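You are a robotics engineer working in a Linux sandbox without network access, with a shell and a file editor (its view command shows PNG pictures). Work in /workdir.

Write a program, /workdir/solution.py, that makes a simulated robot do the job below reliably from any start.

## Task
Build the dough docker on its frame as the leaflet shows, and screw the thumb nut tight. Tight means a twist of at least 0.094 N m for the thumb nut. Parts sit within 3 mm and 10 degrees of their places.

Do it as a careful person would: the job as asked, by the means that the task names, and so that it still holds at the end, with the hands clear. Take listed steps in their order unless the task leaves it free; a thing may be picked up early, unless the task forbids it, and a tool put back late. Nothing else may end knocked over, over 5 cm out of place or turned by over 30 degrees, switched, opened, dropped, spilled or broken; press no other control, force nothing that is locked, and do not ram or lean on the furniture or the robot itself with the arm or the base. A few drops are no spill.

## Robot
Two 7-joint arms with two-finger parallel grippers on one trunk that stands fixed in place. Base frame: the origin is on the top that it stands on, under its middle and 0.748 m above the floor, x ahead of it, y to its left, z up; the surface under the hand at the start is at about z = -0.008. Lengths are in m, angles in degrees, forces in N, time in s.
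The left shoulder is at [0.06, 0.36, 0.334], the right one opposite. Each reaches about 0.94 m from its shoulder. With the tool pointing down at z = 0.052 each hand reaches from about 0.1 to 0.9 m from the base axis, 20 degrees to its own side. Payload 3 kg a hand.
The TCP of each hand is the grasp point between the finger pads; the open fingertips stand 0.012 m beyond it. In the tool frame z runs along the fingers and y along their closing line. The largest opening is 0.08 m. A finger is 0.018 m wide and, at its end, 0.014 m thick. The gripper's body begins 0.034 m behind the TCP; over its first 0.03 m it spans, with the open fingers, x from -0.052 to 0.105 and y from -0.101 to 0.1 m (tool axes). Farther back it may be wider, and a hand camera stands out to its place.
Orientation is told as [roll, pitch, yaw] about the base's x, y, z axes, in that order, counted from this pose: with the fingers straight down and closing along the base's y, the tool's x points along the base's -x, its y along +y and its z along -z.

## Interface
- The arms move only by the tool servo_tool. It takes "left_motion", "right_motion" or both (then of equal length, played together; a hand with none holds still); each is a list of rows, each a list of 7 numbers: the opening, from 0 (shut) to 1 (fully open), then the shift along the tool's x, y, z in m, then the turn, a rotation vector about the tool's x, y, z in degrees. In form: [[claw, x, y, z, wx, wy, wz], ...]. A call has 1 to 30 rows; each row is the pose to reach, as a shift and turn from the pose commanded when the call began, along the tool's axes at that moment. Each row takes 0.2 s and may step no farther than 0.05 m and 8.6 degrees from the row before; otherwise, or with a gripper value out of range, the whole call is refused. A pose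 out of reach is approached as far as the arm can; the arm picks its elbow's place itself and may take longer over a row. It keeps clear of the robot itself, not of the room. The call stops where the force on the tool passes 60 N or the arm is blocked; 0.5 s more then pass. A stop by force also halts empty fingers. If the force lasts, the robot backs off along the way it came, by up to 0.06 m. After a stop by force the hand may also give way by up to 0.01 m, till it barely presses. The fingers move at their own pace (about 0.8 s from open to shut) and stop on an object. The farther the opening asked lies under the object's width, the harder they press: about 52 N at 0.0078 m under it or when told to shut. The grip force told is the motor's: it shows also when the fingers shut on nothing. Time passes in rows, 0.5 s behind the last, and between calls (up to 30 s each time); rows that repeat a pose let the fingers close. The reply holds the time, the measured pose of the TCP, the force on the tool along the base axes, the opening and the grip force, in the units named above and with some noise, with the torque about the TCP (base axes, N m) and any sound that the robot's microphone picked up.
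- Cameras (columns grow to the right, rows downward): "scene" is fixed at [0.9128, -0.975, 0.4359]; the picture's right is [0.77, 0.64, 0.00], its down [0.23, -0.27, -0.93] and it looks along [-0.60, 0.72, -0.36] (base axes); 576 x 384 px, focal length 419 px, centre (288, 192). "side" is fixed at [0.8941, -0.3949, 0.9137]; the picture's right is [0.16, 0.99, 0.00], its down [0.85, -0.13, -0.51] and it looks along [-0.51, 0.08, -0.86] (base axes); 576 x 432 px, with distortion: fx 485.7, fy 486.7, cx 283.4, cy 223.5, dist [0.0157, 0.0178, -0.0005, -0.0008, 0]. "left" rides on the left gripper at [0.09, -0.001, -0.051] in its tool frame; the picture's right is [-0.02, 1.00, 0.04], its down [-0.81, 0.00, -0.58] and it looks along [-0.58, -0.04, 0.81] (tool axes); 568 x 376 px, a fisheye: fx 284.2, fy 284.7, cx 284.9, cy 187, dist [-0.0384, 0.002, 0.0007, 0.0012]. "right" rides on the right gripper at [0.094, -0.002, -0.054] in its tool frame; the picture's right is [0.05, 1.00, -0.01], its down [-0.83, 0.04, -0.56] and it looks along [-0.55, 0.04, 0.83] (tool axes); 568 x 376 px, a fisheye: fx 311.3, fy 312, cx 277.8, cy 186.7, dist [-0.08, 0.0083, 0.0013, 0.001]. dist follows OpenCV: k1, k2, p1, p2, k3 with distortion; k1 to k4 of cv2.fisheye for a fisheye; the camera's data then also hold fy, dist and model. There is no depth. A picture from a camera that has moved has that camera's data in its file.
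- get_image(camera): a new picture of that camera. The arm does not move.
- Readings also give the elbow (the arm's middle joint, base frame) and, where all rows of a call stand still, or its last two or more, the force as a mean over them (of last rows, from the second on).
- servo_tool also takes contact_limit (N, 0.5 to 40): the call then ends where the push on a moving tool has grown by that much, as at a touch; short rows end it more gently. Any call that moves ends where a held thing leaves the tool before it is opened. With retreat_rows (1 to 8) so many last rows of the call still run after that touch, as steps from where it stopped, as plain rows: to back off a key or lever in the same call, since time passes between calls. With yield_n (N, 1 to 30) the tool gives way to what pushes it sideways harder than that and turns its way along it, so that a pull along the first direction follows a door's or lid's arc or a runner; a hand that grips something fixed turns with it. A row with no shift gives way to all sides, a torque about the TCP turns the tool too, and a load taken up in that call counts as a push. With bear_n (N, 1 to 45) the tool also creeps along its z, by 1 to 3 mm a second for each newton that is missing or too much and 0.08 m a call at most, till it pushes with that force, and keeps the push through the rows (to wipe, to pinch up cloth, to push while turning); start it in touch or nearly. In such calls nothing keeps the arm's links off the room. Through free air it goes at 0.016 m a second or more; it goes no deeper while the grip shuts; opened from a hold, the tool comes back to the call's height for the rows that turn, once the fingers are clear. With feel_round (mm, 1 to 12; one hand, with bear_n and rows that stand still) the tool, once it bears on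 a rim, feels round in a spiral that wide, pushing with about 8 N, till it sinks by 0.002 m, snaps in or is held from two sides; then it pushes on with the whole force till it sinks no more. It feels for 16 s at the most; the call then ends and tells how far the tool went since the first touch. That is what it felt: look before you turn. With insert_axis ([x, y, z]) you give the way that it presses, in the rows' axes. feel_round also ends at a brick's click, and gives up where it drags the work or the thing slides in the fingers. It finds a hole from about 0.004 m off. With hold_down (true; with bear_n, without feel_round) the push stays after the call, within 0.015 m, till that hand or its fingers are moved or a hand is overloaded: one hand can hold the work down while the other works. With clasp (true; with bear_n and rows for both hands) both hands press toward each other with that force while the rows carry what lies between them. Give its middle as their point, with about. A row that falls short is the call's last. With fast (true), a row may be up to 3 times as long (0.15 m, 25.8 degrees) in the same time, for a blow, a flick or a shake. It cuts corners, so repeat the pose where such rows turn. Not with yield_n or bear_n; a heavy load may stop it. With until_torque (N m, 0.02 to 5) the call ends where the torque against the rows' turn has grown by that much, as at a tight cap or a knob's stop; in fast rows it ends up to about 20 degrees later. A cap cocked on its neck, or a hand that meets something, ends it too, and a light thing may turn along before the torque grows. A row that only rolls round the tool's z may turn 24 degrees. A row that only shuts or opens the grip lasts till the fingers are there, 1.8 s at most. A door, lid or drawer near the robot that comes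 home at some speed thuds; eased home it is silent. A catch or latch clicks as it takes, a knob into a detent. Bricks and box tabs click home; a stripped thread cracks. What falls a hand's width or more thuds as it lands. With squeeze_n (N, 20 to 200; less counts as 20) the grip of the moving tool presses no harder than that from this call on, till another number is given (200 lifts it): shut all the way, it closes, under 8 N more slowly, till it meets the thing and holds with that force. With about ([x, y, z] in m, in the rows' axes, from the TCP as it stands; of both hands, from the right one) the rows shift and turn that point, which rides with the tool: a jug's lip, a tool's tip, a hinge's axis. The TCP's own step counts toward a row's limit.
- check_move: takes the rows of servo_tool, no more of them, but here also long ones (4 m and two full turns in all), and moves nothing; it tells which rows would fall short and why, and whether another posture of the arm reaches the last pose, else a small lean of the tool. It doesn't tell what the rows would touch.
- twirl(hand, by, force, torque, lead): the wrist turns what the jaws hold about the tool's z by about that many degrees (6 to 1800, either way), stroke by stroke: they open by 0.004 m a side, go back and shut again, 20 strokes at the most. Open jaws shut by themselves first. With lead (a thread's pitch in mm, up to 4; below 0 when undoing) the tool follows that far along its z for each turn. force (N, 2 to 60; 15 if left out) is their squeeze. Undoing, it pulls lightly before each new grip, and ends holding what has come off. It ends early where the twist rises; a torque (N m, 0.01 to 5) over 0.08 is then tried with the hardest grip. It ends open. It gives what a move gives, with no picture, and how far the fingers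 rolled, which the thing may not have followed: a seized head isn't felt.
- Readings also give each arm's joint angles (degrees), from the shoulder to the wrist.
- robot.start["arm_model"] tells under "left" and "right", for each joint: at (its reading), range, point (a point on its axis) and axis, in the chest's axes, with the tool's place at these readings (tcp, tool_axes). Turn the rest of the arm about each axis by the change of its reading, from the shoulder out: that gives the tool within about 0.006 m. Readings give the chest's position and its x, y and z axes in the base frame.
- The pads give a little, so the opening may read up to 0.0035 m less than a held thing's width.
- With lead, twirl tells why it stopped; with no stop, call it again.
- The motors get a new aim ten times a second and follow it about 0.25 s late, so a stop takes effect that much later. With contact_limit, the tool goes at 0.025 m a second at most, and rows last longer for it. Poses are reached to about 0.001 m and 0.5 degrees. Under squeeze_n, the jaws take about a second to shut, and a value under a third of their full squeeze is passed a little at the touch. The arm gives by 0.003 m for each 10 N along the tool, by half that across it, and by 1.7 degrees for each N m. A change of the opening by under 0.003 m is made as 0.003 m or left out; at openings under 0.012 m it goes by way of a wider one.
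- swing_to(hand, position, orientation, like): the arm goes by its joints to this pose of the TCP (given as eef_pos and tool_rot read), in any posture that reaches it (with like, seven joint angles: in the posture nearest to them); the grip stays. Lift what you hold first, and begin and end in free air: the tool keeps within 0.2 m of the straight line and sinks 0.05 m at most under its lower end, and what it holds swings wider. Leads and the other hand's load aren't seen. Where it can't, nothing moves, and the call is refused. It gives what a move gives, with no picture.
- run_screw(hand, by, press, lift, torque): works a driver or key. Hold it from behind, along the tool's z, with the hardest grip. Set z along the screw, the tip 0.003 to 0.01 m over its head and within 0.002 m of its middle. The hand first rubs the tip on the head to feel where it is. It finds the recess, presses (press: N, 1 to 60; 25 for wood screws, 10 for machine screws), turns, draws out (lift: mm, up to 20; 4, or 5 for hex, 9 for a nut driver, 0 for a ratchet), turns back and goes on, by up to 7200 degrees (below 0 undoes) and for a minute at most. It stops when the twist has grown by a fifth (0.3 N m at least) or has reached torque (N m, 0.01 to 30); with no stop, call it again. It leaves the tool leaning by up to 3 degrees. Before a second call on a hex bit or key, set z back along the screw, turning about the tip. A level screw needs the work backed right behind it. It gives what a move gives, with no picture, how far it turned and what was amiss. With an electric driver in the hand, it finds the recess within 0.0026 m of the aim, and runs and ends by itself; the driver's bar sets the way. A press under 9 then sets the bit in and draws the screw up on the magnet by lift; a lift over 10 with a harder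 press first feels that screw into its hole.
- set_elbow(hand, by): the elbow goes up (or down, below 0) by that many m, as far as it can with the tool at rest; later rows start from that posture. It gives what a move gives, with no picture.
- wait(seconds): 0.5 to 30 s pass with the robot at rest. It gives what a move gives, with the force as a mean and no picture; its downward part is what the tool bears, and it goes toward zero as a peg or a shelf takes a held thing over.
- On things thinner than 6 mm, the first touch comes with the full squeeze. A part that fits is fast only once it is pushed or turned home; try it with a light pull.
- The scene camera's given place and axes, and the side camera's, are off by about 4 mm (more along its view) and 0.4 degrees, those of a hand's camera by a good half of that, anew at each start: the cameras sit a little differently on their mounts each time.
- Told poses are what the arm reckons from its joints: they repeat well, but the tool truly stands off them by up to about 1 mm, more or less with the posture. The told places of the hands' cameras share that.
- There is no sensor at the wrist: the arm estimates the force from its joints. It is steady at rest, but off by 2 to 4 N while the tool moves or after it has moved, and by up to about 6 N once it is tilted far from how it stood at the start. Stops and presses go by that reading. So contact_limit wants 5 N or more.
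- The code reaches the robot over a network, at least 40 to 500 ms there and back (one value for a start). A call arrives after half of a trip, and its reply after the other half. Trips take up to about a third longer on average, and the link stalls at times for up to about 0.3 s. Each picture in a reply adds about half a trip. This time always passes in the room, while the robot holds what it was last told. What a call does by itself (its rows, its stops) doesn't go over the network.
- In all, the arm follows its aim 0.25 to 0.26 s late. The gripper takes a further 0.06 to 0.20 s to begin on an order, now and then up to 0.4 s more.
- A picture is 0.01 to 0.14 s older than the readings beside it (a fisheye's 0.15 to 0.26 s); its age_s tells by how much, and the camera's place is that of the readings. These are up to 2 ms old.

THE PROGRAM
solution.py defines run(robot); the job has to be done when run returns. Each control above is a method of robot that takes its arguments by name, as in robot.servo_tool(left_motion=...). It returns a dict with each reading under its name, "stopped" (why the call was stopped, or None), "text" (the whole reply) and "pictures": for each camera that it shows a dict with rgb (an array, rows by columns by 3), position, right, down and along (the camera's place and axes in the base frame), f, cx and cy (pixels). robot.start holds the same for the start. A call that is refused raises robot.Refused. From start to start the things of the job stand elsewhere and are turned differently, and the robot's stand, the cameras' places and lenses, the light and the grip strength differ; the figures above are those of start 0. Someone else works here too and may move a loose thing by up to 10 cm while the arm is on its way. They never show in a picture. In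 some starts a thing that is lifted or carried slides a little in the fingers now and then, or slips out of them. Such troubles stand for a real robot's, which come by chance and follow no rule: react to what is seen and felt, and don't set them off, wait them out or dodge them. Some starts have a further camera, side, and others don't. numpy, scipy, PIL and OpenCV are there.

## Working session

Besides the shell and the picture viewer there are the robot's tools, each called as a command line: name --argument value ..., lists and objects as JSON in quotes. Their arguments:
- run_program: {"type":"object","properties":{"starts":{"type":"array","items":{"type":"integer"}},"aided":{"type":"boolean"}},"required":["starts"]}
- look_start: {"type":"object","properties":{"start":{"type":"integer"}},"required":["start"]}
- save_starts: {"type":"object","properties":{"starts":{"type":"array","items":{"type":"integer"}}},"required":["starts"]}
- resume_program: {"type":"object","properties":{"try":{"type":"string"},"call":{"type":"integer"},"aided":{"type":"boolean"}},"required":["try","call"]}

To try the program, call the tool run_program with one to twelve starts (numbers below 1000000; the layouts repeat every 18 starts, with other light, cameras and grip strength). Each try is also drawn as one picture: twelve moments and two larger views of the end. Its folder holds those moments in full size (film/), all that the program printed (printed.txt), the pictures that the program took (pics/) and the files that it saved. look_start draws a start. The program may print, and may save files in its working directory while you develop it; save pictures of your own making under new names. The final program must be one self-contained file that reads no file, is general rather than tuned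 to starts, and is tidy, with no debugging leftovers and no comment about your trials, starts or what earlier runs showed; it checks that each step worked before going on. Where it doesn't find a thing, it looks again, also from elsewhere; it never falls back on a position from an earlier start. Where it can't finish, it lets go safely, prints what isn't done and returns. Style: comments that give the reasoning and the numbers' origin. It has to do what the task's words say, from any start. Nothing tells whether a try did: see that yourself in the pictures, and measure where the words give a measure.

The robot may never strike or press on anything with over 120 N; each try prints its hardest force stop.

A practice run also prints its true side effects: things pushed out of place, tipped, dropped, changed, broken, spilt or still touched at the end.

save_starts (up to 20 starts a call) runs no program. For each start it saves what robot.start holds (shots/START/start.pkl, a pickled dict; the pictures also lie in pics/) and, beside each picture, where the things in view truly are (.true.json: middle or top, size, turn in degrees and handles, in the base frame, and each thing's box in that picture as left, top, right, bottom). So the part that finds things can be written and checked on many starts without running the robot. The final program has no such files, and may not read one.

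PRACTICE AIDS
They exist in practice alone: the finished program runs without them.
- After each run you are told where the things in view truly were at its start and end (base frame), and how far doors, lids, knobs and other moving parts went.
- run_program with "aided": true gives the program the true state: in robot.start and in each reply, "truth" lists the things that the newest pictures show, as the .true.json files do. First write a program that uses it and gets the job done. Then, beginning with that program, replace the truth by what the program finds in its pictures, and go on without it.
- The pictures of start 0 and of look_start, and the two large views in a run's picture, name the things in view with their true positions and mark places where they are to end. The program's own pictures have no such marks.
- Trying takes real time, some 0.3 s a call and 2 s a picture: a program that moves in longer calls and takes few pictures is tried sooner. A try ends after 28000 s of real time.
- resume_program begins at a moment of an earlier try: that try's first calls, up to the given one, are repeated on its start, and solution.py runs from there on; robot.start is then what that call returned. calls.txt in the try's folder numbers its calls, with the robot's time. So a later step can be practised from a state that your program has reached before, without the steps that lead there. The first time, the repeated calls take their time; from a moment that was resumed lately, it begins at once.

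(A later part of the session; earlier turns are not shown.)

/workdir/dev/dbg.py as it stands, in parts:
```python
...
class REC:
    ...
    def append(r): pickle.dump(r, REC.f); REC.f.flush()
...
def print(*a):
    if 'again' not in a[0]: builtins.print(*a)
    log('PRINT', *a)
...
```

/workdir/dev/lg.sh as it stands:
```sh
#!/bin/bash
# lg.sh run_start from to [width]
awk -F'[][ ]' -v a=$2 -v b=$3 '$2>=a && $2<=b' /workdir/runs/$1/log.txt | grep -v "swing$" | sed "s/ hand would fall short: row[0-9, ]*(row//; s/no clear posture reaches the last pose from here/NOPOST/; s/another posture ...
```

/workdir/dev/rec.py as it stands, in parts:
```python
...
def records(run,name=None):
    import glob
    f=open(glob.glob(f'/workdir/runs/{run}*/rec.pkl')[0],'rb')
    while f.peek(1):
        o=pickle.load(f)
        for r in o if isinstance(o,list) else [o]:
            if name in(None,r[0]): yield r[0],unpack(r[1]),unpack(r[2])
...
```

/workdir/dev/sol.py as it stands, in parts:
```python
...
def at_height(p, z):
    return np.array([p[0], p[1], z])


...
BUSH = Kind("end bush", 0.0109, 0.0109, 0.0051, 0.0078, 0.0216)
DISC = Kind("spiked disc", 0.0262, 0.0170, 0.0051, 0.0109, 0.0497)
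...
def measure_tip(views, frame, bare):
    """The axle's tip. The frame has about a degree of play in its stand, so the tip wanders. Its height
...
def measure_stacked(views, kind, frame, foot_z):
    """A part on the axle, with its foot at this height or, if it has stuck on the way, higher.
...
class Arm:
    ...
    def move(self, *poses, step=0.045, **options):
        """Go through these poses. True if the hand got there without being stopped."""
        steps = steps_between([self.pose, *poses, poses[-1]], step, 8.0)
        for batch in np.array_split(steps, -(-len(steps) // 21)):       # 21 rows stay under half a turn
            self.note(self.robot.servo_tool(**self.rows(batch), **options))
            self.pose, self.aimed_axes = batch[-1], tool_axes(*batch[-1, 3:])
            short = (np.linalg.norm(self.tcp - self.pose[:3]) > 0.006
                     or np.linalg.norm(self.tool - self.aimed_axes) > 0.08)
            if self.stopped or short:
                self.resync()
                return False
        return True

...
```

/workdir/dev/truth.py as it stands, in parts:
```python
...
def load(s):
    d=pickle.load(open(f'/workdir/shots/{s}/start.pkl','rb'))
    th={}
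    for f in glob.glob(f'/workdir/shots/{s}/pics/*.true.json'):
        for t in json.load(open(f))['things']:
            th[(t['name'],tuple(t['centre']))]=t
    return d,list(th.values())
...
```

```bash
cd /workdir/dev; cat > t_tip6.py <<'E'
from rec import *; import glob,sys
rows=[]
for d in sorted(glob.glob('../runs/025_*')+glob.glob('../runs/03[03]_*'))[int(sys.argv[1])::2]:
    fr=None
    try:
      for n,a,r in records(d.split('/')[-1],'measure_tip'):
        if fr is None: fr=a[1]; fr.heights=[]
        bare=a[2]+fr.tip[2]-a[1].tip[2]; v=a[0][-1]
        if bare>.024: fr.heights.append(r.place[2]); fr.tip=at_height(r.place,np.median(fr.heights)); continue
        if d[-3:]=='198' and v.call>520: break
        f=measure_tip(a[0],fr,bare); kind=DISC if bare>.015 else BUSH
        s=measure_stacked(a[0],kind,fr,fr.tip[2]-bare-kind.height*fr.scale)
        rows.append((d[8:11]+d[-4:],v.call,kind.name,(at_height(s.place,fr.tip[2])-f.place)@v.tool*1e3,f.share,s.share))
    except Exception as e: print(d,e)
pickle.dump(rows,open('/tmp/tip%s.pkl'%sys.argv[1],'wb'))
E
python3 t_tip6.py 0 & python3 t_tip6.py 1; wait; python3 - <<'E'
import pickle,numpy as np
np.set_printoptions(precision=2,suppress=True)
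R0=pickle.load(open('/tmp/tip0.pkl','rb'))+pickle.load(open('/tmp/tip1.pkl','rb'))
for k in ('spiked disc','end bush'):
    R=[r for r in R0 if r[2]==k]; E=np.array([r[3] for r in R]); print(k,len(R),np.median(E,0),E.std(0),min(r[4] for r in R),min(r[5] for r in R))
    for r in sorted(R,key=lambda r:-np.linalg.norm(r[3]))[:5]: print('  ',r[0],r[1],r[3],'%.2f %.2f'%r[4:])
E
grep -h " stacked " ../runs/03[03]_*/log.txt | sed 's/.*share \([0-9.]*\) \([a-z ]*\) true.*dz \([-0-9.]*\).*/\1 \3/' | sort -n | awk 'NF==2{if(NR<6)printf "%s ",$1; if($2>m)m=$2; if($2<l)l=$2} END{print "dz",l,m}'
```

```text
../runs/025_start134 list index out of range
spiked disc 32 [ 0.29 -0.13 -0.21] [0.52 0.24 0.52] 0.3340807855129242 0.4537680447101593
   025t148 515 [ 2.1  -0.84 -2.04] 0.42 0.48
   030t172 555 [ 1.52 -0.72 -1.4 ] 0.46 0.51
   033t196 754 [ 1.39 -0.59 -0.81] 0.43 0.52
   030t165 621 [ 1.14 -0.12 -0.96] 0.50 0.61
   025t145 510 [ 1.07 -0.2  -0.15] 0.43 0.50
end bush 28 [-0.07 -0.07 -0.19] [0.2  0.14 0.28] 0.7721190452575684 0.657654345035553
   025t159 549 [ 0.22 -0.29 -0.63] 0.80 0.82
   025t160 1429 [-0.06 -0.1  -0.65] 0.92 0.77
   030t168 528 [ 0.05 -0.28  0.55] 0.91 0.82
   025t153 478 [0.13 0.04 0.59] 0.91 0.77
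   025t151 499 [-0.55 -0.04 -0.22] 0.82 0.85
0.47 dz -3.4 7.6
```

```bash
cd /workdir/dev; grep " stacked " ../runs/03[03]_*/log.txt | awk '{for(i=1;i<NF;i++) if($i=="dz" && $(i+1)>1.5) print}' | sed 's/..\/runs\///; s/true-fit/tf/' | cut -c1-170; ./lg.sh 033_start185 0 900 170 | grep -v "ELBOW\|swing" | grep -A7 "left the tool" | sed 's/; the commanded.*//; s/servo_tool//' | cut -c1-150 | head -60
```

```text
030_start160/log.txt:[202 355] stacked [ 340.  -163.3   45.3] k 0.958 share 0.82 spacer tf [-1.   1.3 -2.3] tilt 0 dz 2.1 yaw -0.0
030_start164/log.txt:[105 183] stacked [ 393.1 -167.5   33.1] k 0.974 share 0.62 end bush tf [-0.1  1.5 -4.1] tilt 0 dz 3.1 yaw -0.0
030_start164/log.txt:[198 319] stacked [ 393.4 -168.4   55.7] k 0.974 share 0.71 spacer tf [-0.4  4.4 -7.7] tilt 1 dz 7.6 yaw -0.0
030_start164/log.txt:[250 396] stacked [ 394.1 -167.1   72.8] k 0.974 share 0.84 spacer tf [-0.1  3.1 -5.8] tilt 1 dz 4.4 yaw -0.0
030_start172/log.txt:[80 157] stacked [285.4 -46.8  25. ] k 0.954 share 0.60 end bush tf [-0.4  1.8 -2. ] tilt 0 dz 1.9 yaw -0.0
030_start172/log.txt:[146 286] stacked [286.  -46.7  32.1] k 0.954 share 0.73 spiked disc tf [-1.   1.7 -2.1] tilt 0 dyaw 0.3 dz 1.6 yaw -0.0
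030_start172/log.txt:[328 615] stacked [288.  -47.2  82.5] k 0.954 share 0.80 spacer tf [-1.   2.2 -3.5] tilt 1 dz 1.9 yaw -0.0
030_start179/log.txt:[114 218] stacked [ 388.  -163.2   31.1] k 1.026 share 0.60 end bush tf [-1.   1.2 -2.1] tilt 0 dz 1.8 yaw -0.0
033_start164/log.txt:[151 249] stacked [ 392.9 -166.4   50.3] k 0.976 share 0.78 spacer tf [-0.9  2.4 -2.3] tilt 0 dz 1.9 yaw -0.0
033_start188/log.txt:[125 201] stacked [434.9 182.5  48.9] k 0.945 share 0.75 spacer tf [ 0.1 -0.5 -1.9] tilt 1 dz 1.8 yaw -0.0
033_start190/log.txt:[77 134] stacked [285.4 -47.   24.8] k 0.950 share 0.61 end bush tf [-0.4  1.  -1.8] tilt 0 dz 2.0 yaw -0.0
033_start190/log.txt:[349 576] stacked [286.  -47.3  81.9] k 0.950 share 0.83 spacer tf [ 0.   1.3 -1.9] tilt 0 dz 1.8 yaw -0.0
033_start196/log.txt:[91 167] stacked [ 338.4 -163.7   27.6] k 0.957 share 0.62 end bush tf [ 0.6  2.7 -2.6] tilt 1 dz 2.1 yaw -0.0
033_start196/log.txt:[382 641] stacked [ 338.4 -163.3   45.4] k 0.957 share 0.82 spacer tf [ 0.6  2.3 -2.4] tilt 0 dz 1.9 yaw -0.0
033_start198/log.txt:[93 189] stacked [ 371.6 -225.9   26.3] k 0.978 share 0.63 end bush tf [-0.6  0.9 -2.3] tilt 0 dz 1.6 yaw -0.0
[226 401]    {} [456.3  80.7  65.2] w 0.0289 stopped in row 4 (left hand): the held thing left the tool
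[226 401] PRINT Trying again: the spiked disc slipped out of the fingers.
[232 410] reach spiked disc left [487.4 392.1   5.2] [-43.3   0. ] aside 0 spare 11.1
[233 410] part [486.6 392.3  -8.2] k 1.066 share 0.72 spiked disc tf [ 0.4 -0.3  0.2] tilt 0 dyaw 0.0
[235 413] reach spiked disc left [486.6 392.3   5.2] [-41.   0.] aside 0 spare 10.9
[236 413] part [486.6 392.2  -8.2] k 1.069 share 0.74 spiked disc tf [ 0.4 -0.2  0.2] tilt 0 dyaw 0.2
[240 421] held [486.6 391.8  -8.3] k 1.069 share 0.48 spiked disc tf [0.4 0.2 0.3] tilt 0 dyaw 1.4 exp [-0.2 -0.  13.4] got [-0.5 -0.5 13.4] rot [-0.8
[247 429] held [360.4 203.2 210.2] k 1.059 share 0.43 spiked disc tf [ 0.6 -0.2 -0.2] tilt 0 dyaw 1.1 exp [-0.2 -0.  13.4] got [-0.7 -0.3 13.5] rot [-
--
[315 537]    {} [282.6 167.8 223.6] w 0.025 heard: thud | stopped in row 5 (right hand): the held thing left the tool
[315 537] PRINT Trying again: the spiked disc slipped out of the fingers.
[327 555] reach spiked disc left [456.  477.6   5.2] [16.7  0. ] aside 0 spare 15.0
[328 555] part [467.8 491.1  -8.2] k 1.064 share 0.70 spiked disc tf [ 1.2 -0.1  0.2] tilt 0 dyaw -0.2
[330 557] reach spiked disc left [467.8 491.1   5.2] [17.2  0. ] aside 0 spare 15.0
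[331 557] part [467.8 490.9  -8.2] k 1.067 share 0.73 spiked disc tf [1.2 0.1 0.2] tilt 0 dyaw -0.3
[335 565] held [467.9 490.7  -7.9] k 1.070 share 0.51 spiked disc tf [ 1.1  0.3 -0.1] tilt 0 dyaw -0.8 exp [-0.1  0.  13.9] got [-0.2  0.3 13.8] rot [
[343 575] held [360.  203.4 210. ] k 1.064 share 0.44 spiked disc tf [-0.  -0.4  0. ] tilt 0 dyaw -0.1 exp [-0.1  0.  13.9] got [-0.6  0.2 13.8] rot [
--
[434 715]    {} [434.7 439.5  57.4] w 0.0 stopped in row 6 (left hand): the held thing left the tool
[434 715] PRINT Trying again: the spacer slipped out of the fingers.
[440 728] reach spacer left [306.2  37.    7.8] [-223.3  -25. ] aside 0 spare 10.9
[441 728]   gone spiked disc [240.  -25.2]
[441 728] part [307.1  34.6  -8.3] k 1.048 share 0.87 spacer tf [-0.1  0.4  0.3] tilt 0
[443 731] reach spacer left [307.1  34.6   7.8] [-223.3  -25. ] aside 0 spare 12.8
[444 731] part [306.7  35.   -8.3] k 1.055 share 0.91 spacer tf [ 0.3 -0.   0.3] tilt 0
[459 759] reach spacer left [291.  -56.8   5.2] [-88.3   0. ] aside 0 spare 13.5
```

```bash
cd /workdir; ls dev dev/src; wc -l dev/src/*
```

```text
dev:
a0.txt
a1.txt
base.py
build.py
cam.py
close.py
dbg.py
e1.py
e2.py
e3.py
e4.py
ed.py
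f1.py
f2.py
f3.py
f4.py
fk.py
lg.sh
lint.py
mont.py
padfit.py
rec.py
rect.py
show.py
sol.py
src
src_bak1
src_bak2
src_bak3
src_bak4
state.py
stats.py
sum.sh
t_b.py
t_body.py
t_body2.py
t_body3.py
t_d.py
t_edge0.py
t_edge1.py
t_edge2.py
t_edge3.py
t_el.py
t_el2.py
t_f.py
t_find.py
t_fr.py
t_hard.py
t_lag.py
t_lf.py
t_map.py
t_mem.py
t_mount.py
t_near.py
t_nogrip.py
t_nut.py
t_nut2.py
t_pads.py
t_parts.py
t_plan.py
t_plan2.py
t_plan3.py
t_plan4.py
t_plan5.py
t_route.py
t_sd.py
t_sight.py
t_st.py
t_start.py
t_sweep.py
t_tight.py
t_tip.py
t_tip2.py
t_tip3.py
t_tip4.py
t_tip5.py
t_tip6.py
t_tz.py
t_wall0.py
truth.py
truthroom.py
v1.py
v2.py
v3.py
v4.py
x_body.py
x_elbow.py
x_nut.py
x_nutback.py
x_phase.py
x_range.py
x_short.py
x_survey.py
x_tip.py
x_tip2.py

dev/src:
10_geometry.py
20_views.py
40_find.py
45_outlines.py
47_eye.py
50_measure.py
60_arm.py
70_room.py
80_job.py
   91 dev/src/10_geometry.py
  143 dev/src/20_views.py
  266 dev/src/40_find.py
  100 dev/src/45_outlines.py
   49 dev/src/47_eye.py
   86 dev/src/50_measure.py
  189 dev/src/60_arm.py
  281 dev/src/70_room.py
  532 dev/src/80_job.py
 1737 total
```

```bash
cd /workdir/dev; cat src/80_job.py
```

```text
# ---------------------------------------------------------------------------
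# The job
# ---------------------------------------------------------------------------

SQUEEZE = 30        # N: holds any of these light parts, and is kind to the spikes
TOUCH = 6           # N: just over what the force reading wanders by while the arm moves
LEAD = 1.25         # mm: the pitch of an 8 mm thread
TWIST = 0.3         # N m: the 0.094 asked for, and 0.2 for what the arm's estimate may be off by
# A bore's chamfer takes the axle from 2 mm off. After misses, the aim is varied by this much in turn.
AIMS = 0.0015 * np.array([(0, 0, 0), (0, 0, 0), (1, 0, 0), (-1, 0, 0), (0, 1, 0), (0, -1, 0)])


@dataclass
class Hold:
    """A part in a hand."""
    arm: Arm
    kind: Kind
    foot: np.ndarray    # the middle of its foot, in the tool frame
    pitch: float        # the hand's lean for setting it down
    source: tuple       # the part as it lay, and the grip that took it
    askew: bool = False         # whether it has to be set down and taken anew to sit true in the fingers
    seen: np.ndarray = None     # where the camera saw its middle when it was picked up


class Builder:
    def __init__(self, robot):
        self.robot = robot
        self.arms = [Arm(robot, side) for side in ("left", "right")]
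        self.room = Room([arm.shoulder for arm in self.arms])
        self.overview = []      # the survey's pictures
        self.held = None
        self.active = None      # the arm that moved last
        self.knocks = self.misses = 0

    # Getting about

    def go(self, arm, *poses, **options):
        """A move through free air. If the arm meets something, it backs off the way it came."""
        trail = steps_between([arm.pose, arm.pose, *poses], 0.02, 8.0)
        if arm.move(*poses, **options):
            return
        if self.held and not self.still_held():
            raise Retry(f"the {self.held.kind.name} slipped out of the fingers")
        if arm.stopped:
            self.knocks += "contact_limit" not in options
            arm.move(trail[max(np.linalg.norm(trail[:, :3] - arm.tcp, axis=1).argmin() - 2, 0)])
        if self.knocks > 2:
            raise GiveUp("the arms keep meeting something that the cameras do not show")
        raise Retry(f"the {arm.side} hand did not get through")

    def follow(self, arm, way):
        """Go along a route, in stretches short enough to keep the elbow in its place."""
        if len(way) > 1:
            # Each corner is named twice, since the arm lags its aim and would cut it.
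            steps = steps_between([arm.pose, *np.repeat(way[:-1], 2, axis=0)], 0.044, 7.9)
            for stretch in np.array_split(steps, -(-len(steps) // (7 if arm.by_wall else 13))):
                self.go(arm, *stretch)
                if abs(arm.pose[4]) < 1 and arm.pose[2] > self.room.table_z + CARRY - 0.01:
                    arm.straighten()
        self.go(arm, way[-1])

    def park(self, arm):
        """Draw an arm up and in, and turn it as far from the other as the wall allows."""
        wall, facing = self.room.wall
        for turn in range(60, -91, -15):
            place = at_height(arm.shoulder + 0.3 * heading(np.sign(arm.shoulder[1]) * turn), 0.62)
            if (place - wall) @ heading(facing) < 0.25:
                continue
            for way in islice(routes(self.room, arm, pose_at(place, arm.easy_yaw(place))), 3):
                if arm.can_follow(way):
                    self.follow(arm, way)
                    arm.parked = True
                    return
        raise Retry(f"the {arm.side} arm could not make room")

    def travel(self, arm, goal, then=(), without=None):
        """Take a hand to a pose, if there is a way there and on through the poses in `then`."""
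        for way in islice(routes(self.room, arm, goal, without), 3):
            for other in self.arms:
                if other is not arm and not other.parked:
                    self.park(other)
            if arm.can_follow([*way, *then]):
                arm.parked, self.active = False, arm
                self.follow(arm, way)
                return True
        return False

    def axle_yaw(self, arm):
        """The yaw at which an arm works at the axle, or None if that is out of its reach.
        A disc held between two spikes then has one spike along the handle, as in the leaflet."""
        frame = self.room.frame
        if not 0.27 < level_distance(frame.foot, arm.shoulder) < 0.74:
            return None
        middle = arm.easy_yaw(frame.foot)
        return middle + wrap(frame.yaw + 15 - middle, 30)

    # Looking

    def look_round(self, arm, reach):
        """Pictures to all sides. Nothing is known of the room yet, so the hand only turns on
        the spot. If it begins far out it may be near a wall, but the way in along its own arm
        is free; the nearer in it comes the higher it goes, so that the arm is not folded up."""
        shots = [arm.picture()]
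        place = arm.within(arm.tcp, 0.0, reach)
        place[2] = 0.79 - level_distance(place, arm.shoulder)
        arm.move(pose_at(place, arm.pose[3]))
        for turn in np.sign(arm.unwound) * np.array([-120, -40, 40, 120]):
            if not arm.move(pose_at(place, arm.easy_yaw(place) + turn)) and arm.stopped:
                break
            arm.straighten()
            shots.append(arm.picture())
        arm.offset = camera_offset(shots[::-1])
        arm.parked = False
        return [hand_view(*shot, FULL_OPENING, arm.offset) for shot in shots]

    def survey(self, reach):
        """Find the frame, the leaflet, the wall and the parts."""
        room = self.room
        views = [View(self.robot.get_image(camera=name)["pictures"][name])
                 for name in ("scene", "side") if name in self.robot.start["pictures"]]
        for arm in self.arms:
            views += self.look_round(arm, reach)
        self.overview += views
        room.frame = find_frame(self.overview, room.table_z)
        room.leaflet = find_leaflet(self.overview, room.table_z)
        room.wall = find_wall(self.overview, room.table_z, room.leaflet)
        self.arms.sort(key=lambda arm: level_distance(arm.shoulder, room.frame.foot))
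        for arm in self.arms:
            arm.by_wall = (arm.shoulder - room.wall[0]) @ heading(room.wall[1]) < 0.5
        self.study_frame()
        room.note_parts(self.overview)
        self.feel_table()

    def study_frame(self):
        """Pass over the frame with the nearer hand and measure it."""
        room, frame = self.room, self.room.frame
        arm = self.arms[0]
        views = []
        middle = arm.easy_yaw(frame.foot + 0.1 * heading(frame.yaw))
        for along in (0.21, 0.09, -0.02):
            place = frame.foot + along * heading(frame.yaw) + CARRY * UP
            if self.travel(arm, pose_at(place, middle + wrap(frame.yaw + 90 - middle, 180))):
                views.append(arm.look())
        self.overview += views
        fit = measure_frame(views, frame) if len(views) > 1 else None
        if fit is None or fit.share < 0.25:
            raise Retry("the frame's outline was not seen")
        room.frame = Frame(fit.place, bearing(fit.axes[:, 0]), fit.scale, fit.place + fit.scale * AXLE_TOP * UP)
        room.table_z = fit.place[2]

    def feel_table(self):
        """Touch the table till two spots agree on its height, so that later the fingertips can stop
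        just short of it. An arm feels gently only half stretched and with its hand upright."""
        arm, heights = self.arms[0], []
        spots = self.free_spots(arm)
        for spot in spots[np.argsort(np.abs(level_distance(spots, arm.shoulder) - 0.53) // 0.1, kind="stable")]:
            for grip in islice(self.plain_grips(arm, Part(SPACER, spot), 0), 1):
                arm.opening = grip.opening
                if not self.travel(arm, hover_over(grip.pose), [grip.pose]):
                    continue
                if arm.move(raised(grip.pose, 0.006), step=0.005, contact_limit=TOUCH + 2):
                    if not arm.move(raised(grip.pose, -0.008), step=0.0007, contact_limit=TOUCH):
                        heights.append(arm.tcp[2] - FINGERTIP)
                self.go(arm, hover_over(grip.pose))
            if len(heights) > 1 and np.ptp(heights[-2:]) < 0.0008:
                return self.room.set_table(np.mean(heights[-2:]))
        raise Retry("the table was not felt where it was seen")

    def lookouts(self):
        """Spots to look at, from the last hand outward, with the hand's turn for each.
        Every round looks from another side, since the stand may hide a part."""
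        room, frame = self.room, self.room.frame
        here = at_height(self.active.tcp, room.table_z)
        spots = placed(lattice(0.09 + span(0.5, 0.25), span(0.5, 0.25), [0]), frame.foot, frame.yaw)
        spots = spots[wood_share(self.overview, room.table_z, spots, 0.1) > 0.2]
        for turn in (0, 110, -110):
            for spot in [here, *spots[np.argsort(level_distance(spots, here))]]:
                yield spot, turn

    def look_at(self, spot, turn):
        """Look for parts about this spot. The camera's view is wide, so the arm need not strain."""
        for arm in self.arms:
            yaw = arm.easy_yaw(spot) + turn
            place = arm.within(spot + (CARRY + 0.03) * UP - 0.08 * heading(yaw), 0.36, 0.72)
            if level_distance(spot, arm.shoulder) < 0.9 and self.travel(arm, pose_at(place, yaw)):
                self.room.note_parts([arm.look()])
                return

    # Picking up and setting down

    def reach(self, part):
        """Bring a hand over a part, and give the grip that it is to take."""
        def handicap(arm, pitch):
            """It costs to set the part down again, to use the far arm and to change arms."""
            detour = 7 * bool(pitch or part.tilt or self.axle_yaw(arm) is None) + 12 * (arm is not self.arms[0])
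            return (5 if part.laid else 1) * detour + 4 * (arm is not self.active)

        choices = [(cost + handicap(arm, pitch), grip) for arm in self.arms for pitch in LEANS
                   for cost, grip in grip_choices(self.room, arm, part, pitch)]
        # With each failure the hand may use a little more of the margins: it feels its way down.
        for grip in islice(best_grips(self.room, part, choices, -0.0005 * (1 + part.failures)), 40):
            grip.arm.opening = grip.opening
            if self.travel(grip.arm, hover_over(grip.pose), [grip.pose], part):
                return grip
            part.tried.append(grip)
        raise Retry(f"no hand can get at the {part.kind.name}")

    def lower_hand(self, arm, grip):
        """Lower the hand along its fingers to a grip, feeling its way. Gives how far short it ends."""
        if arm.move(shifted(grip, [0, 0, -0.012]), step=0.005, contact_limit=TOUCH + 2):
            arm.resync()
            arm.move(grip, step=0.002, contact_limit=TOUCH + 2)
        return np.linalg.norm(arm.tcp - grip[:3])

    def settle_over(self, part):
        """Reach for a part till it is seen to lie where the grip has it: it may be moved while
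        the hand is on its way. Gives the grip."""
        room, kind = self.room, part.kind
        for _ in range(5):
            grip = self.reach(part)
            planned = replace(part)
            view = grip.arm.look()
            room.note_parts([view])
            if part not in room.loose:
                raise Retry(f"the {kind.name} is no longer where it was")
            fit = measure_part(view, part, room.frame.scale)
            if fit.share < 0.35:
                part.tilt, part.turn = 0, None
                break
            part.place = at_height(fit.place + fit.scale * kind.height / 2 * fit.axes[:, 2], room.table_z)
            part.tilt, part.sure = 90 * round(slope(fit.axes) / 90), True
            part.turn = bearing(fit.axes[:, 1]) - 90 if kind is DISC or part.tilt else None
            if part.lies_like(planned):
                grip.pose[:3] += part.place - planned.place
                return grip
        part.tried.append(grip)
        raise Retry(f"the {kind.name} was not seen clearly")

    def pick(self, part):
        kind = part.kind
        part.failures += 1
        grip = self.settle_over(part)
        part.tried.append(grip)
        arm, pose = grip.arm, grip.pose
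        if self.lower_hand(arm, pose) > 0.002:
            arm.move(hover_over(pose), step=0.02)
            raise Retry(f"the fingers did not get down beside the {kind.name}")
        arm.set_fingers(0.0, squeeze_n=SQUEEZE)
        foot = (part.place - arm.tcp) @ arm.tool * [1, 0, 1]      # the pads have centred it
        self.held = Hold(arm, kind, foot, laying_lean(part, pose[4]), (part, grip))
        if not self.still_held():
            self.let_go()
            arm.move(hover_over(pose), step=0.02)
            raise Retry(f"the fingers did not close on the {kind.name}")
        self.held.askew = self.held.pitch != 0 or not self.sits_right(arm.look())
        self.room.loose.remove(part)
        self.go(arm, hover_over(pose), step=0.02)

    def still_held(self):
        """Whether the fingers stand at the part's width. The pads give by up to 3.5 mm,
        and a leaning pad may sink in between a disc's spikes."""
        kind, arm, scale = self.held.kind, self.held.arm, self.room.frame.scale
        least = 2 * kind.face if self.held.pitch else kind.gripped
        return ("left the tool" not in (arm.stopped or "")
                and scale * least - 0.004 < arm.width < 2 * scale * kind.radius + 0.002)

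    def sits_right(self, view):
        """Whether the part in the upright hand shows where it should. From this flat angle the
        camera tells a place only to 3 mm, but a change since the first look to a millimetre."""
        held = self.held
        fit = measure_held(view, held.kind, held.foot, self.room.frame.scale)
        middle = (fit.place + held.kind.height / 2 * fit.axes[:, 2] - view.tcp) @ view.tool
        if held.seen is None:
            held.seen = middle
        return (fit.share > 0.25 and slope(fit.axes) < 8
                and abs(middle[0] - held.foot[0]) < 0.003 and abs(middle[0] - held.seen[0]) < 0.0012)

    def let_go(self):
        self.held.arm.set_fingers(opening_for(self.held.kind))
        self.held = None

    def free_spots(self, arm):
        """Places on the open table in easy reach of this arm and of the one at the axle, nearest first."""
        room, frame = self.room, self.room.frame
        spots = placed(lattice(0.09 + span(0.45, 0.03), span(0.36, 0.03), [0]), frame.foot, frame.yaw)
        for user, farthest in ((self.arms[0], 0.7), (arm, 0.76)):
            reach = level_distance(spots, user.shoulder)
            spots = spots[(reach > 0.35) & (reach < farthest)]
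        centres, radii = room.obstacles()
        spots = spots[(cdist(spots[:, :2], centres[:, :2]) > radii + 0.045).all(1)]
        spots = spots[wood_share(self.overview, room.table_z, spots, 0.055) > 0.75]
        return spots[np.argsort(level_distance(spots, arm.tcp))]

    def plain_grips(self, arm, part, pitch):
        """Grips on a part's middle that have room to spare."""
        choices = [(cost, grip) for cost, grip in grip_choices(self.room, arm, part, pitch)
                   if level_distance(grip.pose, part.place) < 0.001]
        return best_grips(self.room, part, choices, ROOMY)

    def resting_places(self):
        """The held part as it might lie, each time with the grip for setting it down there: best
        where an upright hand can take it to the axle, at worst where it came from."""
        held = self.held
        for wanted in (3, 0):       # upright grips to choose from, since a disc's spikes rule out some
            for spot in self.free_spots(held.arm)[:60]:
                part = Part(held.kind, spot, laid=True)
                if len(list(islice(self.plain_grips(self.arms[0], part, 0), wanted))) == wanted:
                    for grip in islice(self.plain_grips(held.arm, part, held.pitch), 2):
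                        yield part, grip
        yield held.source

    def set_down(self):
        """Put the held part on the table. Gives it as a loose part."""
        room, held, arm = self.room, self.held, self.held.arm
        early = 0.006       # a part that has slid touches sooner
        for part, grip in self.resting_places():
            if not self.travel(arm, hover_over(grip.pose), [grip.pose]):
                continue
            if self.lower_hand(arm, raised(grip.pose, 0.001)) < early:
                part.place = at_height(arm.tcp + arm.tool @ held.foot, room.table_z)
                self.let_go()
                room.loose.append(part)
            self.go(arm, hover_over(grip.pose))
            if self.held is None:
                return part
            early = min(early + 0.012, 0.03)    # either something lies there, or the part hangs lower still
        raise Retry("there is no room to set a part down")

    # Building

    def look_at_tip(self, arm):
        """Two pictures of the axle's tip. From 45 mm up and 35 mm to either side, the camera
        sees it past a held part."""
        over = pose_at(self.room.frame.tip + 0.045 * UP, self.axle_yaw(arm))
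        first, second = sorted((shifted(over, [0, side * 0.035, 0]) for side in (-1, 1)),
                               key=lambda pose: level_distance(pose, arm.pose))
        if not self.travel(arm, first, [second]):
            raise Retry(f"the {arm.side} hand has no way to the axle")
        views = [arm.look()]
        self.go(arm, second)
        return views + [arm.look()]

    def line_up(self):
        """Bring the held part just over the axle. Gives the pose at which its foot meets the tip."""
        room, frame, held, arm = self.room, self.room.frame, self.held, self.held.arm
        views = self.look_at_tip(arm)
        # One camera cannot tell a part that slid down from one that slid sideways.
        held.askew = not self.sits_right(views[1])
        if held.askew:
            raise Retry(f"the {held.kind.name} has slid in the fingers")
        tip = measure_tip(views, frame, frame.tip[2] - room.stack_top())
        if tip.share < 0.3:
            raise Retry("the axle's tip was not seen")
        frame.heights.append(tip.place[2])
        frame.tip = at_height(tip.place, np.median(frame.heights))
        meeting = shifted(pose_at(frame.tip, arm.pose[3]), arm.trim + AIMS[self.misses] - held.foot)
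        self.approach(arm, raised(meeting, 0.006))
        return meeting

    def approach(self, arm, pose):
        """Across and then down to a pose. Each move takes out the errors of the one before."""
        self.go(arm, pose_at(at_height(pose, arm.pose[2]), pose[3]), step=0.02)
        arm.resync()
        self.go(arm, pose, step=0.005, contact_limit=TOUCH + 2)
        arm.resync()

    def missed(self, arm, meeting):
        """Back off from the axle after a part has landed on its tip. That may have nudged either."""
        self.misses = (self.misses + 1) % len(AIMS)
        self.held.askew = self.misses % 2 == 1
        self.go(arm, pose_at(at_height(arm.pose, meeting[2] + 0.03), arm.pose[3]), step=0.005)
        raise Retry(f"the {self.held.kind.name} did not go onto the axle")

    def thread(self):
        """Put the held part on the axle, as far down as the palm allows, and let it slide home."""
        room, kind, arm = self.room, self.held.kind, self.held.arm
        meeting = self.line_up()
        entered = raised(meeting, -0.006)
        if not arm.move(raised(meeting, 0.005), entered, step=0.0012, contact_limit=TOUCH):
            # If the tip is in the bore's chamfer already, a firmer push centres the two.
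            if arm.tcp[2] > meeting[2] - 0.001 or not arm.move(entered, step=0.001, contact_limit=2 * TOUCH):
                self.missed(arm, meeting)
        arm.trim, self.misses = arm.trim + AIMS[self.misses], 0
        depth = min(0.038, room.frame.tip[2] - room.stack_top() - 0.001)
        arm.move(raised(meeting, -depth), step=0.004, contact_limit=TOUCH)
        self.let_go()
        self.go(arm, raised(meeting, 0.03), step=0.02)
        if not self.note_stacked(arm, kind):
            raise Retry(f"the {kind.name} was not seen on the stack")

    def note_stacked(self, arm, kind):
        """Whether a part of this kind now lies on top of the stack; if so, count it."""
        room = self.room
        if measure_stacked([arm.look()], kind, room.frame, room.stack_top()).share < 0.4:
            if measure_stacked(self.look_at_tip(arm), kind, room.frame, room.stack_top()).share < 0.35:
                return False
        room.stacked.append(kind)
        return True

    def start_nut(self):
        """Set the held nut on the thread and give it its first turns."""
        arm = self.held.arm
        meeting = self.line_up()
        arm.move(raised(meeting, 0.005), raised(meeting, -0.008), step=0.001, contact_limit=TOUCH)
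        # Turned under a light push, it finds the middle: its mouth then lies 2 to 4 mm over the tip.
        arm.move(pose_at(arm.pose, arm.pose[3] - 40), bear_n=TOUCH + 2)
        arm.resync()
        if not (self.still_held() and 0.0015 < meeting[2] - arm.tcp[2] < 0.007):
            # Should the thread have caught after all, the nut would lift the frame out of its stand.
            arm.move(pose_at(arm.pose, arm.pose[3] + 150))
            self.missed(arm, meeting)
        self.held, self.room.nut_on = None, True
        self.turn_nut(arm)

    def turn_nut(self, arm):
        """Turn the nut on by a few turns and lift the hand off it. True if it took the full twist."""
        reply = arm.note(self.robot.twirl(hand=arm.side, by=1800, force=20, torque=TWIST, lead=LEAD))
        arm.resync()
        arm.opening = opening_for(NUT)
        over = at_height(arm.tcp, self.room.frame.tip[2] + 0.045)
        self.go(arm, pose_at(over, arm.pose[3]), step=0.02)
        self.go(arm, pose_at(over, self.axle_yaw(arm)))
        return "torque asked for" in (reply["stopped"] or "")

    def tighten(self):
        """Turn the nut till it has taken the full twist twice running and is seen at the thread's end."""
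        arm, frame = self.active, self.room.frame
        twists = 0
        for _ in range(8):
            views = self.look_at_tip(arm)
            nut = measure_nut(views, frame)
            if nut.share < 0.3:
                self.room.nut_on = measure_tip(views, frame, THREAD_LENGTH).share < 0.3
                raise Retry("the thumb nut was not seen on the axle")
            frame.tip = at_height(nut.place, frame.tip[2])
            if twists > 1 and frame.tip[2] - nut.place[2] > 0.7 * THREAD_LENGTH:
                self.room.stacked.append(NUT)
                return
            grip = grip_pose(nut.place, arm.pose[3], 0.0)
            self.approach(arm, grip)
            if level_distance(nut.place, frame.foot) > 0.003:
                # Turning has walked the frame along the slot in its stand: draw it back by the nut.
                arm.set_fingers(0.0, squeeze_n=SQUEEZE)
                grip[:2] = frame.foot[:2]
            arm.move(grip, step=0.001, contact_limit=TOUCH)
            twists = twists + 1 if self.turn_nut(arm) else 0
        raise GiveUp("the thumb nut did not come tight")

    def choose(self, kind, lookouts):
        """The part to pick up next. Those beside the axle go first: the stack would shut them in."""
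        room = self.room
        while not any(part.kind is kind and part.failures < (8 if part.sure else 3) for part in room.loose):
            if (lookout := next(lookouts, None)) is None:
                break
            self.look_at(*lookout)
        parts = [part for part in room.loose if part.kind is kind and part.failures < 8
                 or part.failures < 3 and level_distance(part.place, room.frame.foot) < 0.07]
        if not parts:
            raise GiveUp(f"no {kind.name} was found that a hand can pick up")
        return min(parts, key=lambda part: (part.failures, level_distance(part.place, room.frame.foot)))

    def note_lost(self):
        """The held part has slipped out. Over the axle it may have dropped into its place;
        else it is looked for on the table when it is needed."""
        arm, kind = self.held.arm, self.held.kind
        self.let_go()
        if level_distance(arm.tcp, self.room.frame.tip) > 0.03:
            return
        if kind is NUT:
            self.room.nut_on = True
        else:
            self.note_stacked(arm, kind)

    def add(self, kind):
        """One step of the leaflet."""
        room = self.room
        count = len(room.stacked)
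        ready = None        # a part that was just set down to be taken anew
        lookouts = self.lookouts()
        for _ in range(40):
            try:
                if room.nut_on:
                    self.tighten()
                elif self.held is None:
                    self.pick(ready if ready in room.loose and ready.kind is kind else self.choose(kind, lookouts))
                    lookouts = self.lookouts()
                elif not self.still_held():
                    self.note_lost()
                elif self.held.kind is not kind or self.held.askew or self.axle_yaw(self.held.arm) is None:
                    ready = self.set_down()
                elif kind is NUT:
                    self.start_nut()
                else:
                    self.thread()
            except (Retry, self.robot.Refused) as why:
                print(f"Trying again: {why}.")
                ready = None
            if len(room.stacked) > count:
                return
        raise GiveUp(f"the next {kind.name} could not be fitted")

    def build(self):
        for reach in (0.38, 0.33, 0.28):
            try:
                self.survey(reach)
                break
            except (Retry, self.robot.Refused) as why:
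                print(f"Looking again: {why}.")
        else:
            raise GiveUp("the kit was not found")
        for kind in STACK + [NUT]:
            self.add(kind)

    def stand_back(self):
        """Put down whatever is still in a hand, and take the hand clear of the work."""
        with suppress(Retry, GiveUp, self.robot.Refused):
            if self.held and self.still_held():
                self.set_down()
        with suppress(Retry, GiveUp, self.robot.Refused):
            if self.active:
                self.park(self.active)


def run(robot):
    builder = Builder(robot)
    try:
        builder.build()
        print("Done: all parts are on the axle, and the thumb nut is tight.")
    except GiveUp as why:
        missing = (STACK + [NUT])[len(builder.room.stacked):]
        print(f"Not done: {why}. Still to be fitted: {', '.join(kind.name for kind in missing)}.")
    builder.stand_back()
```

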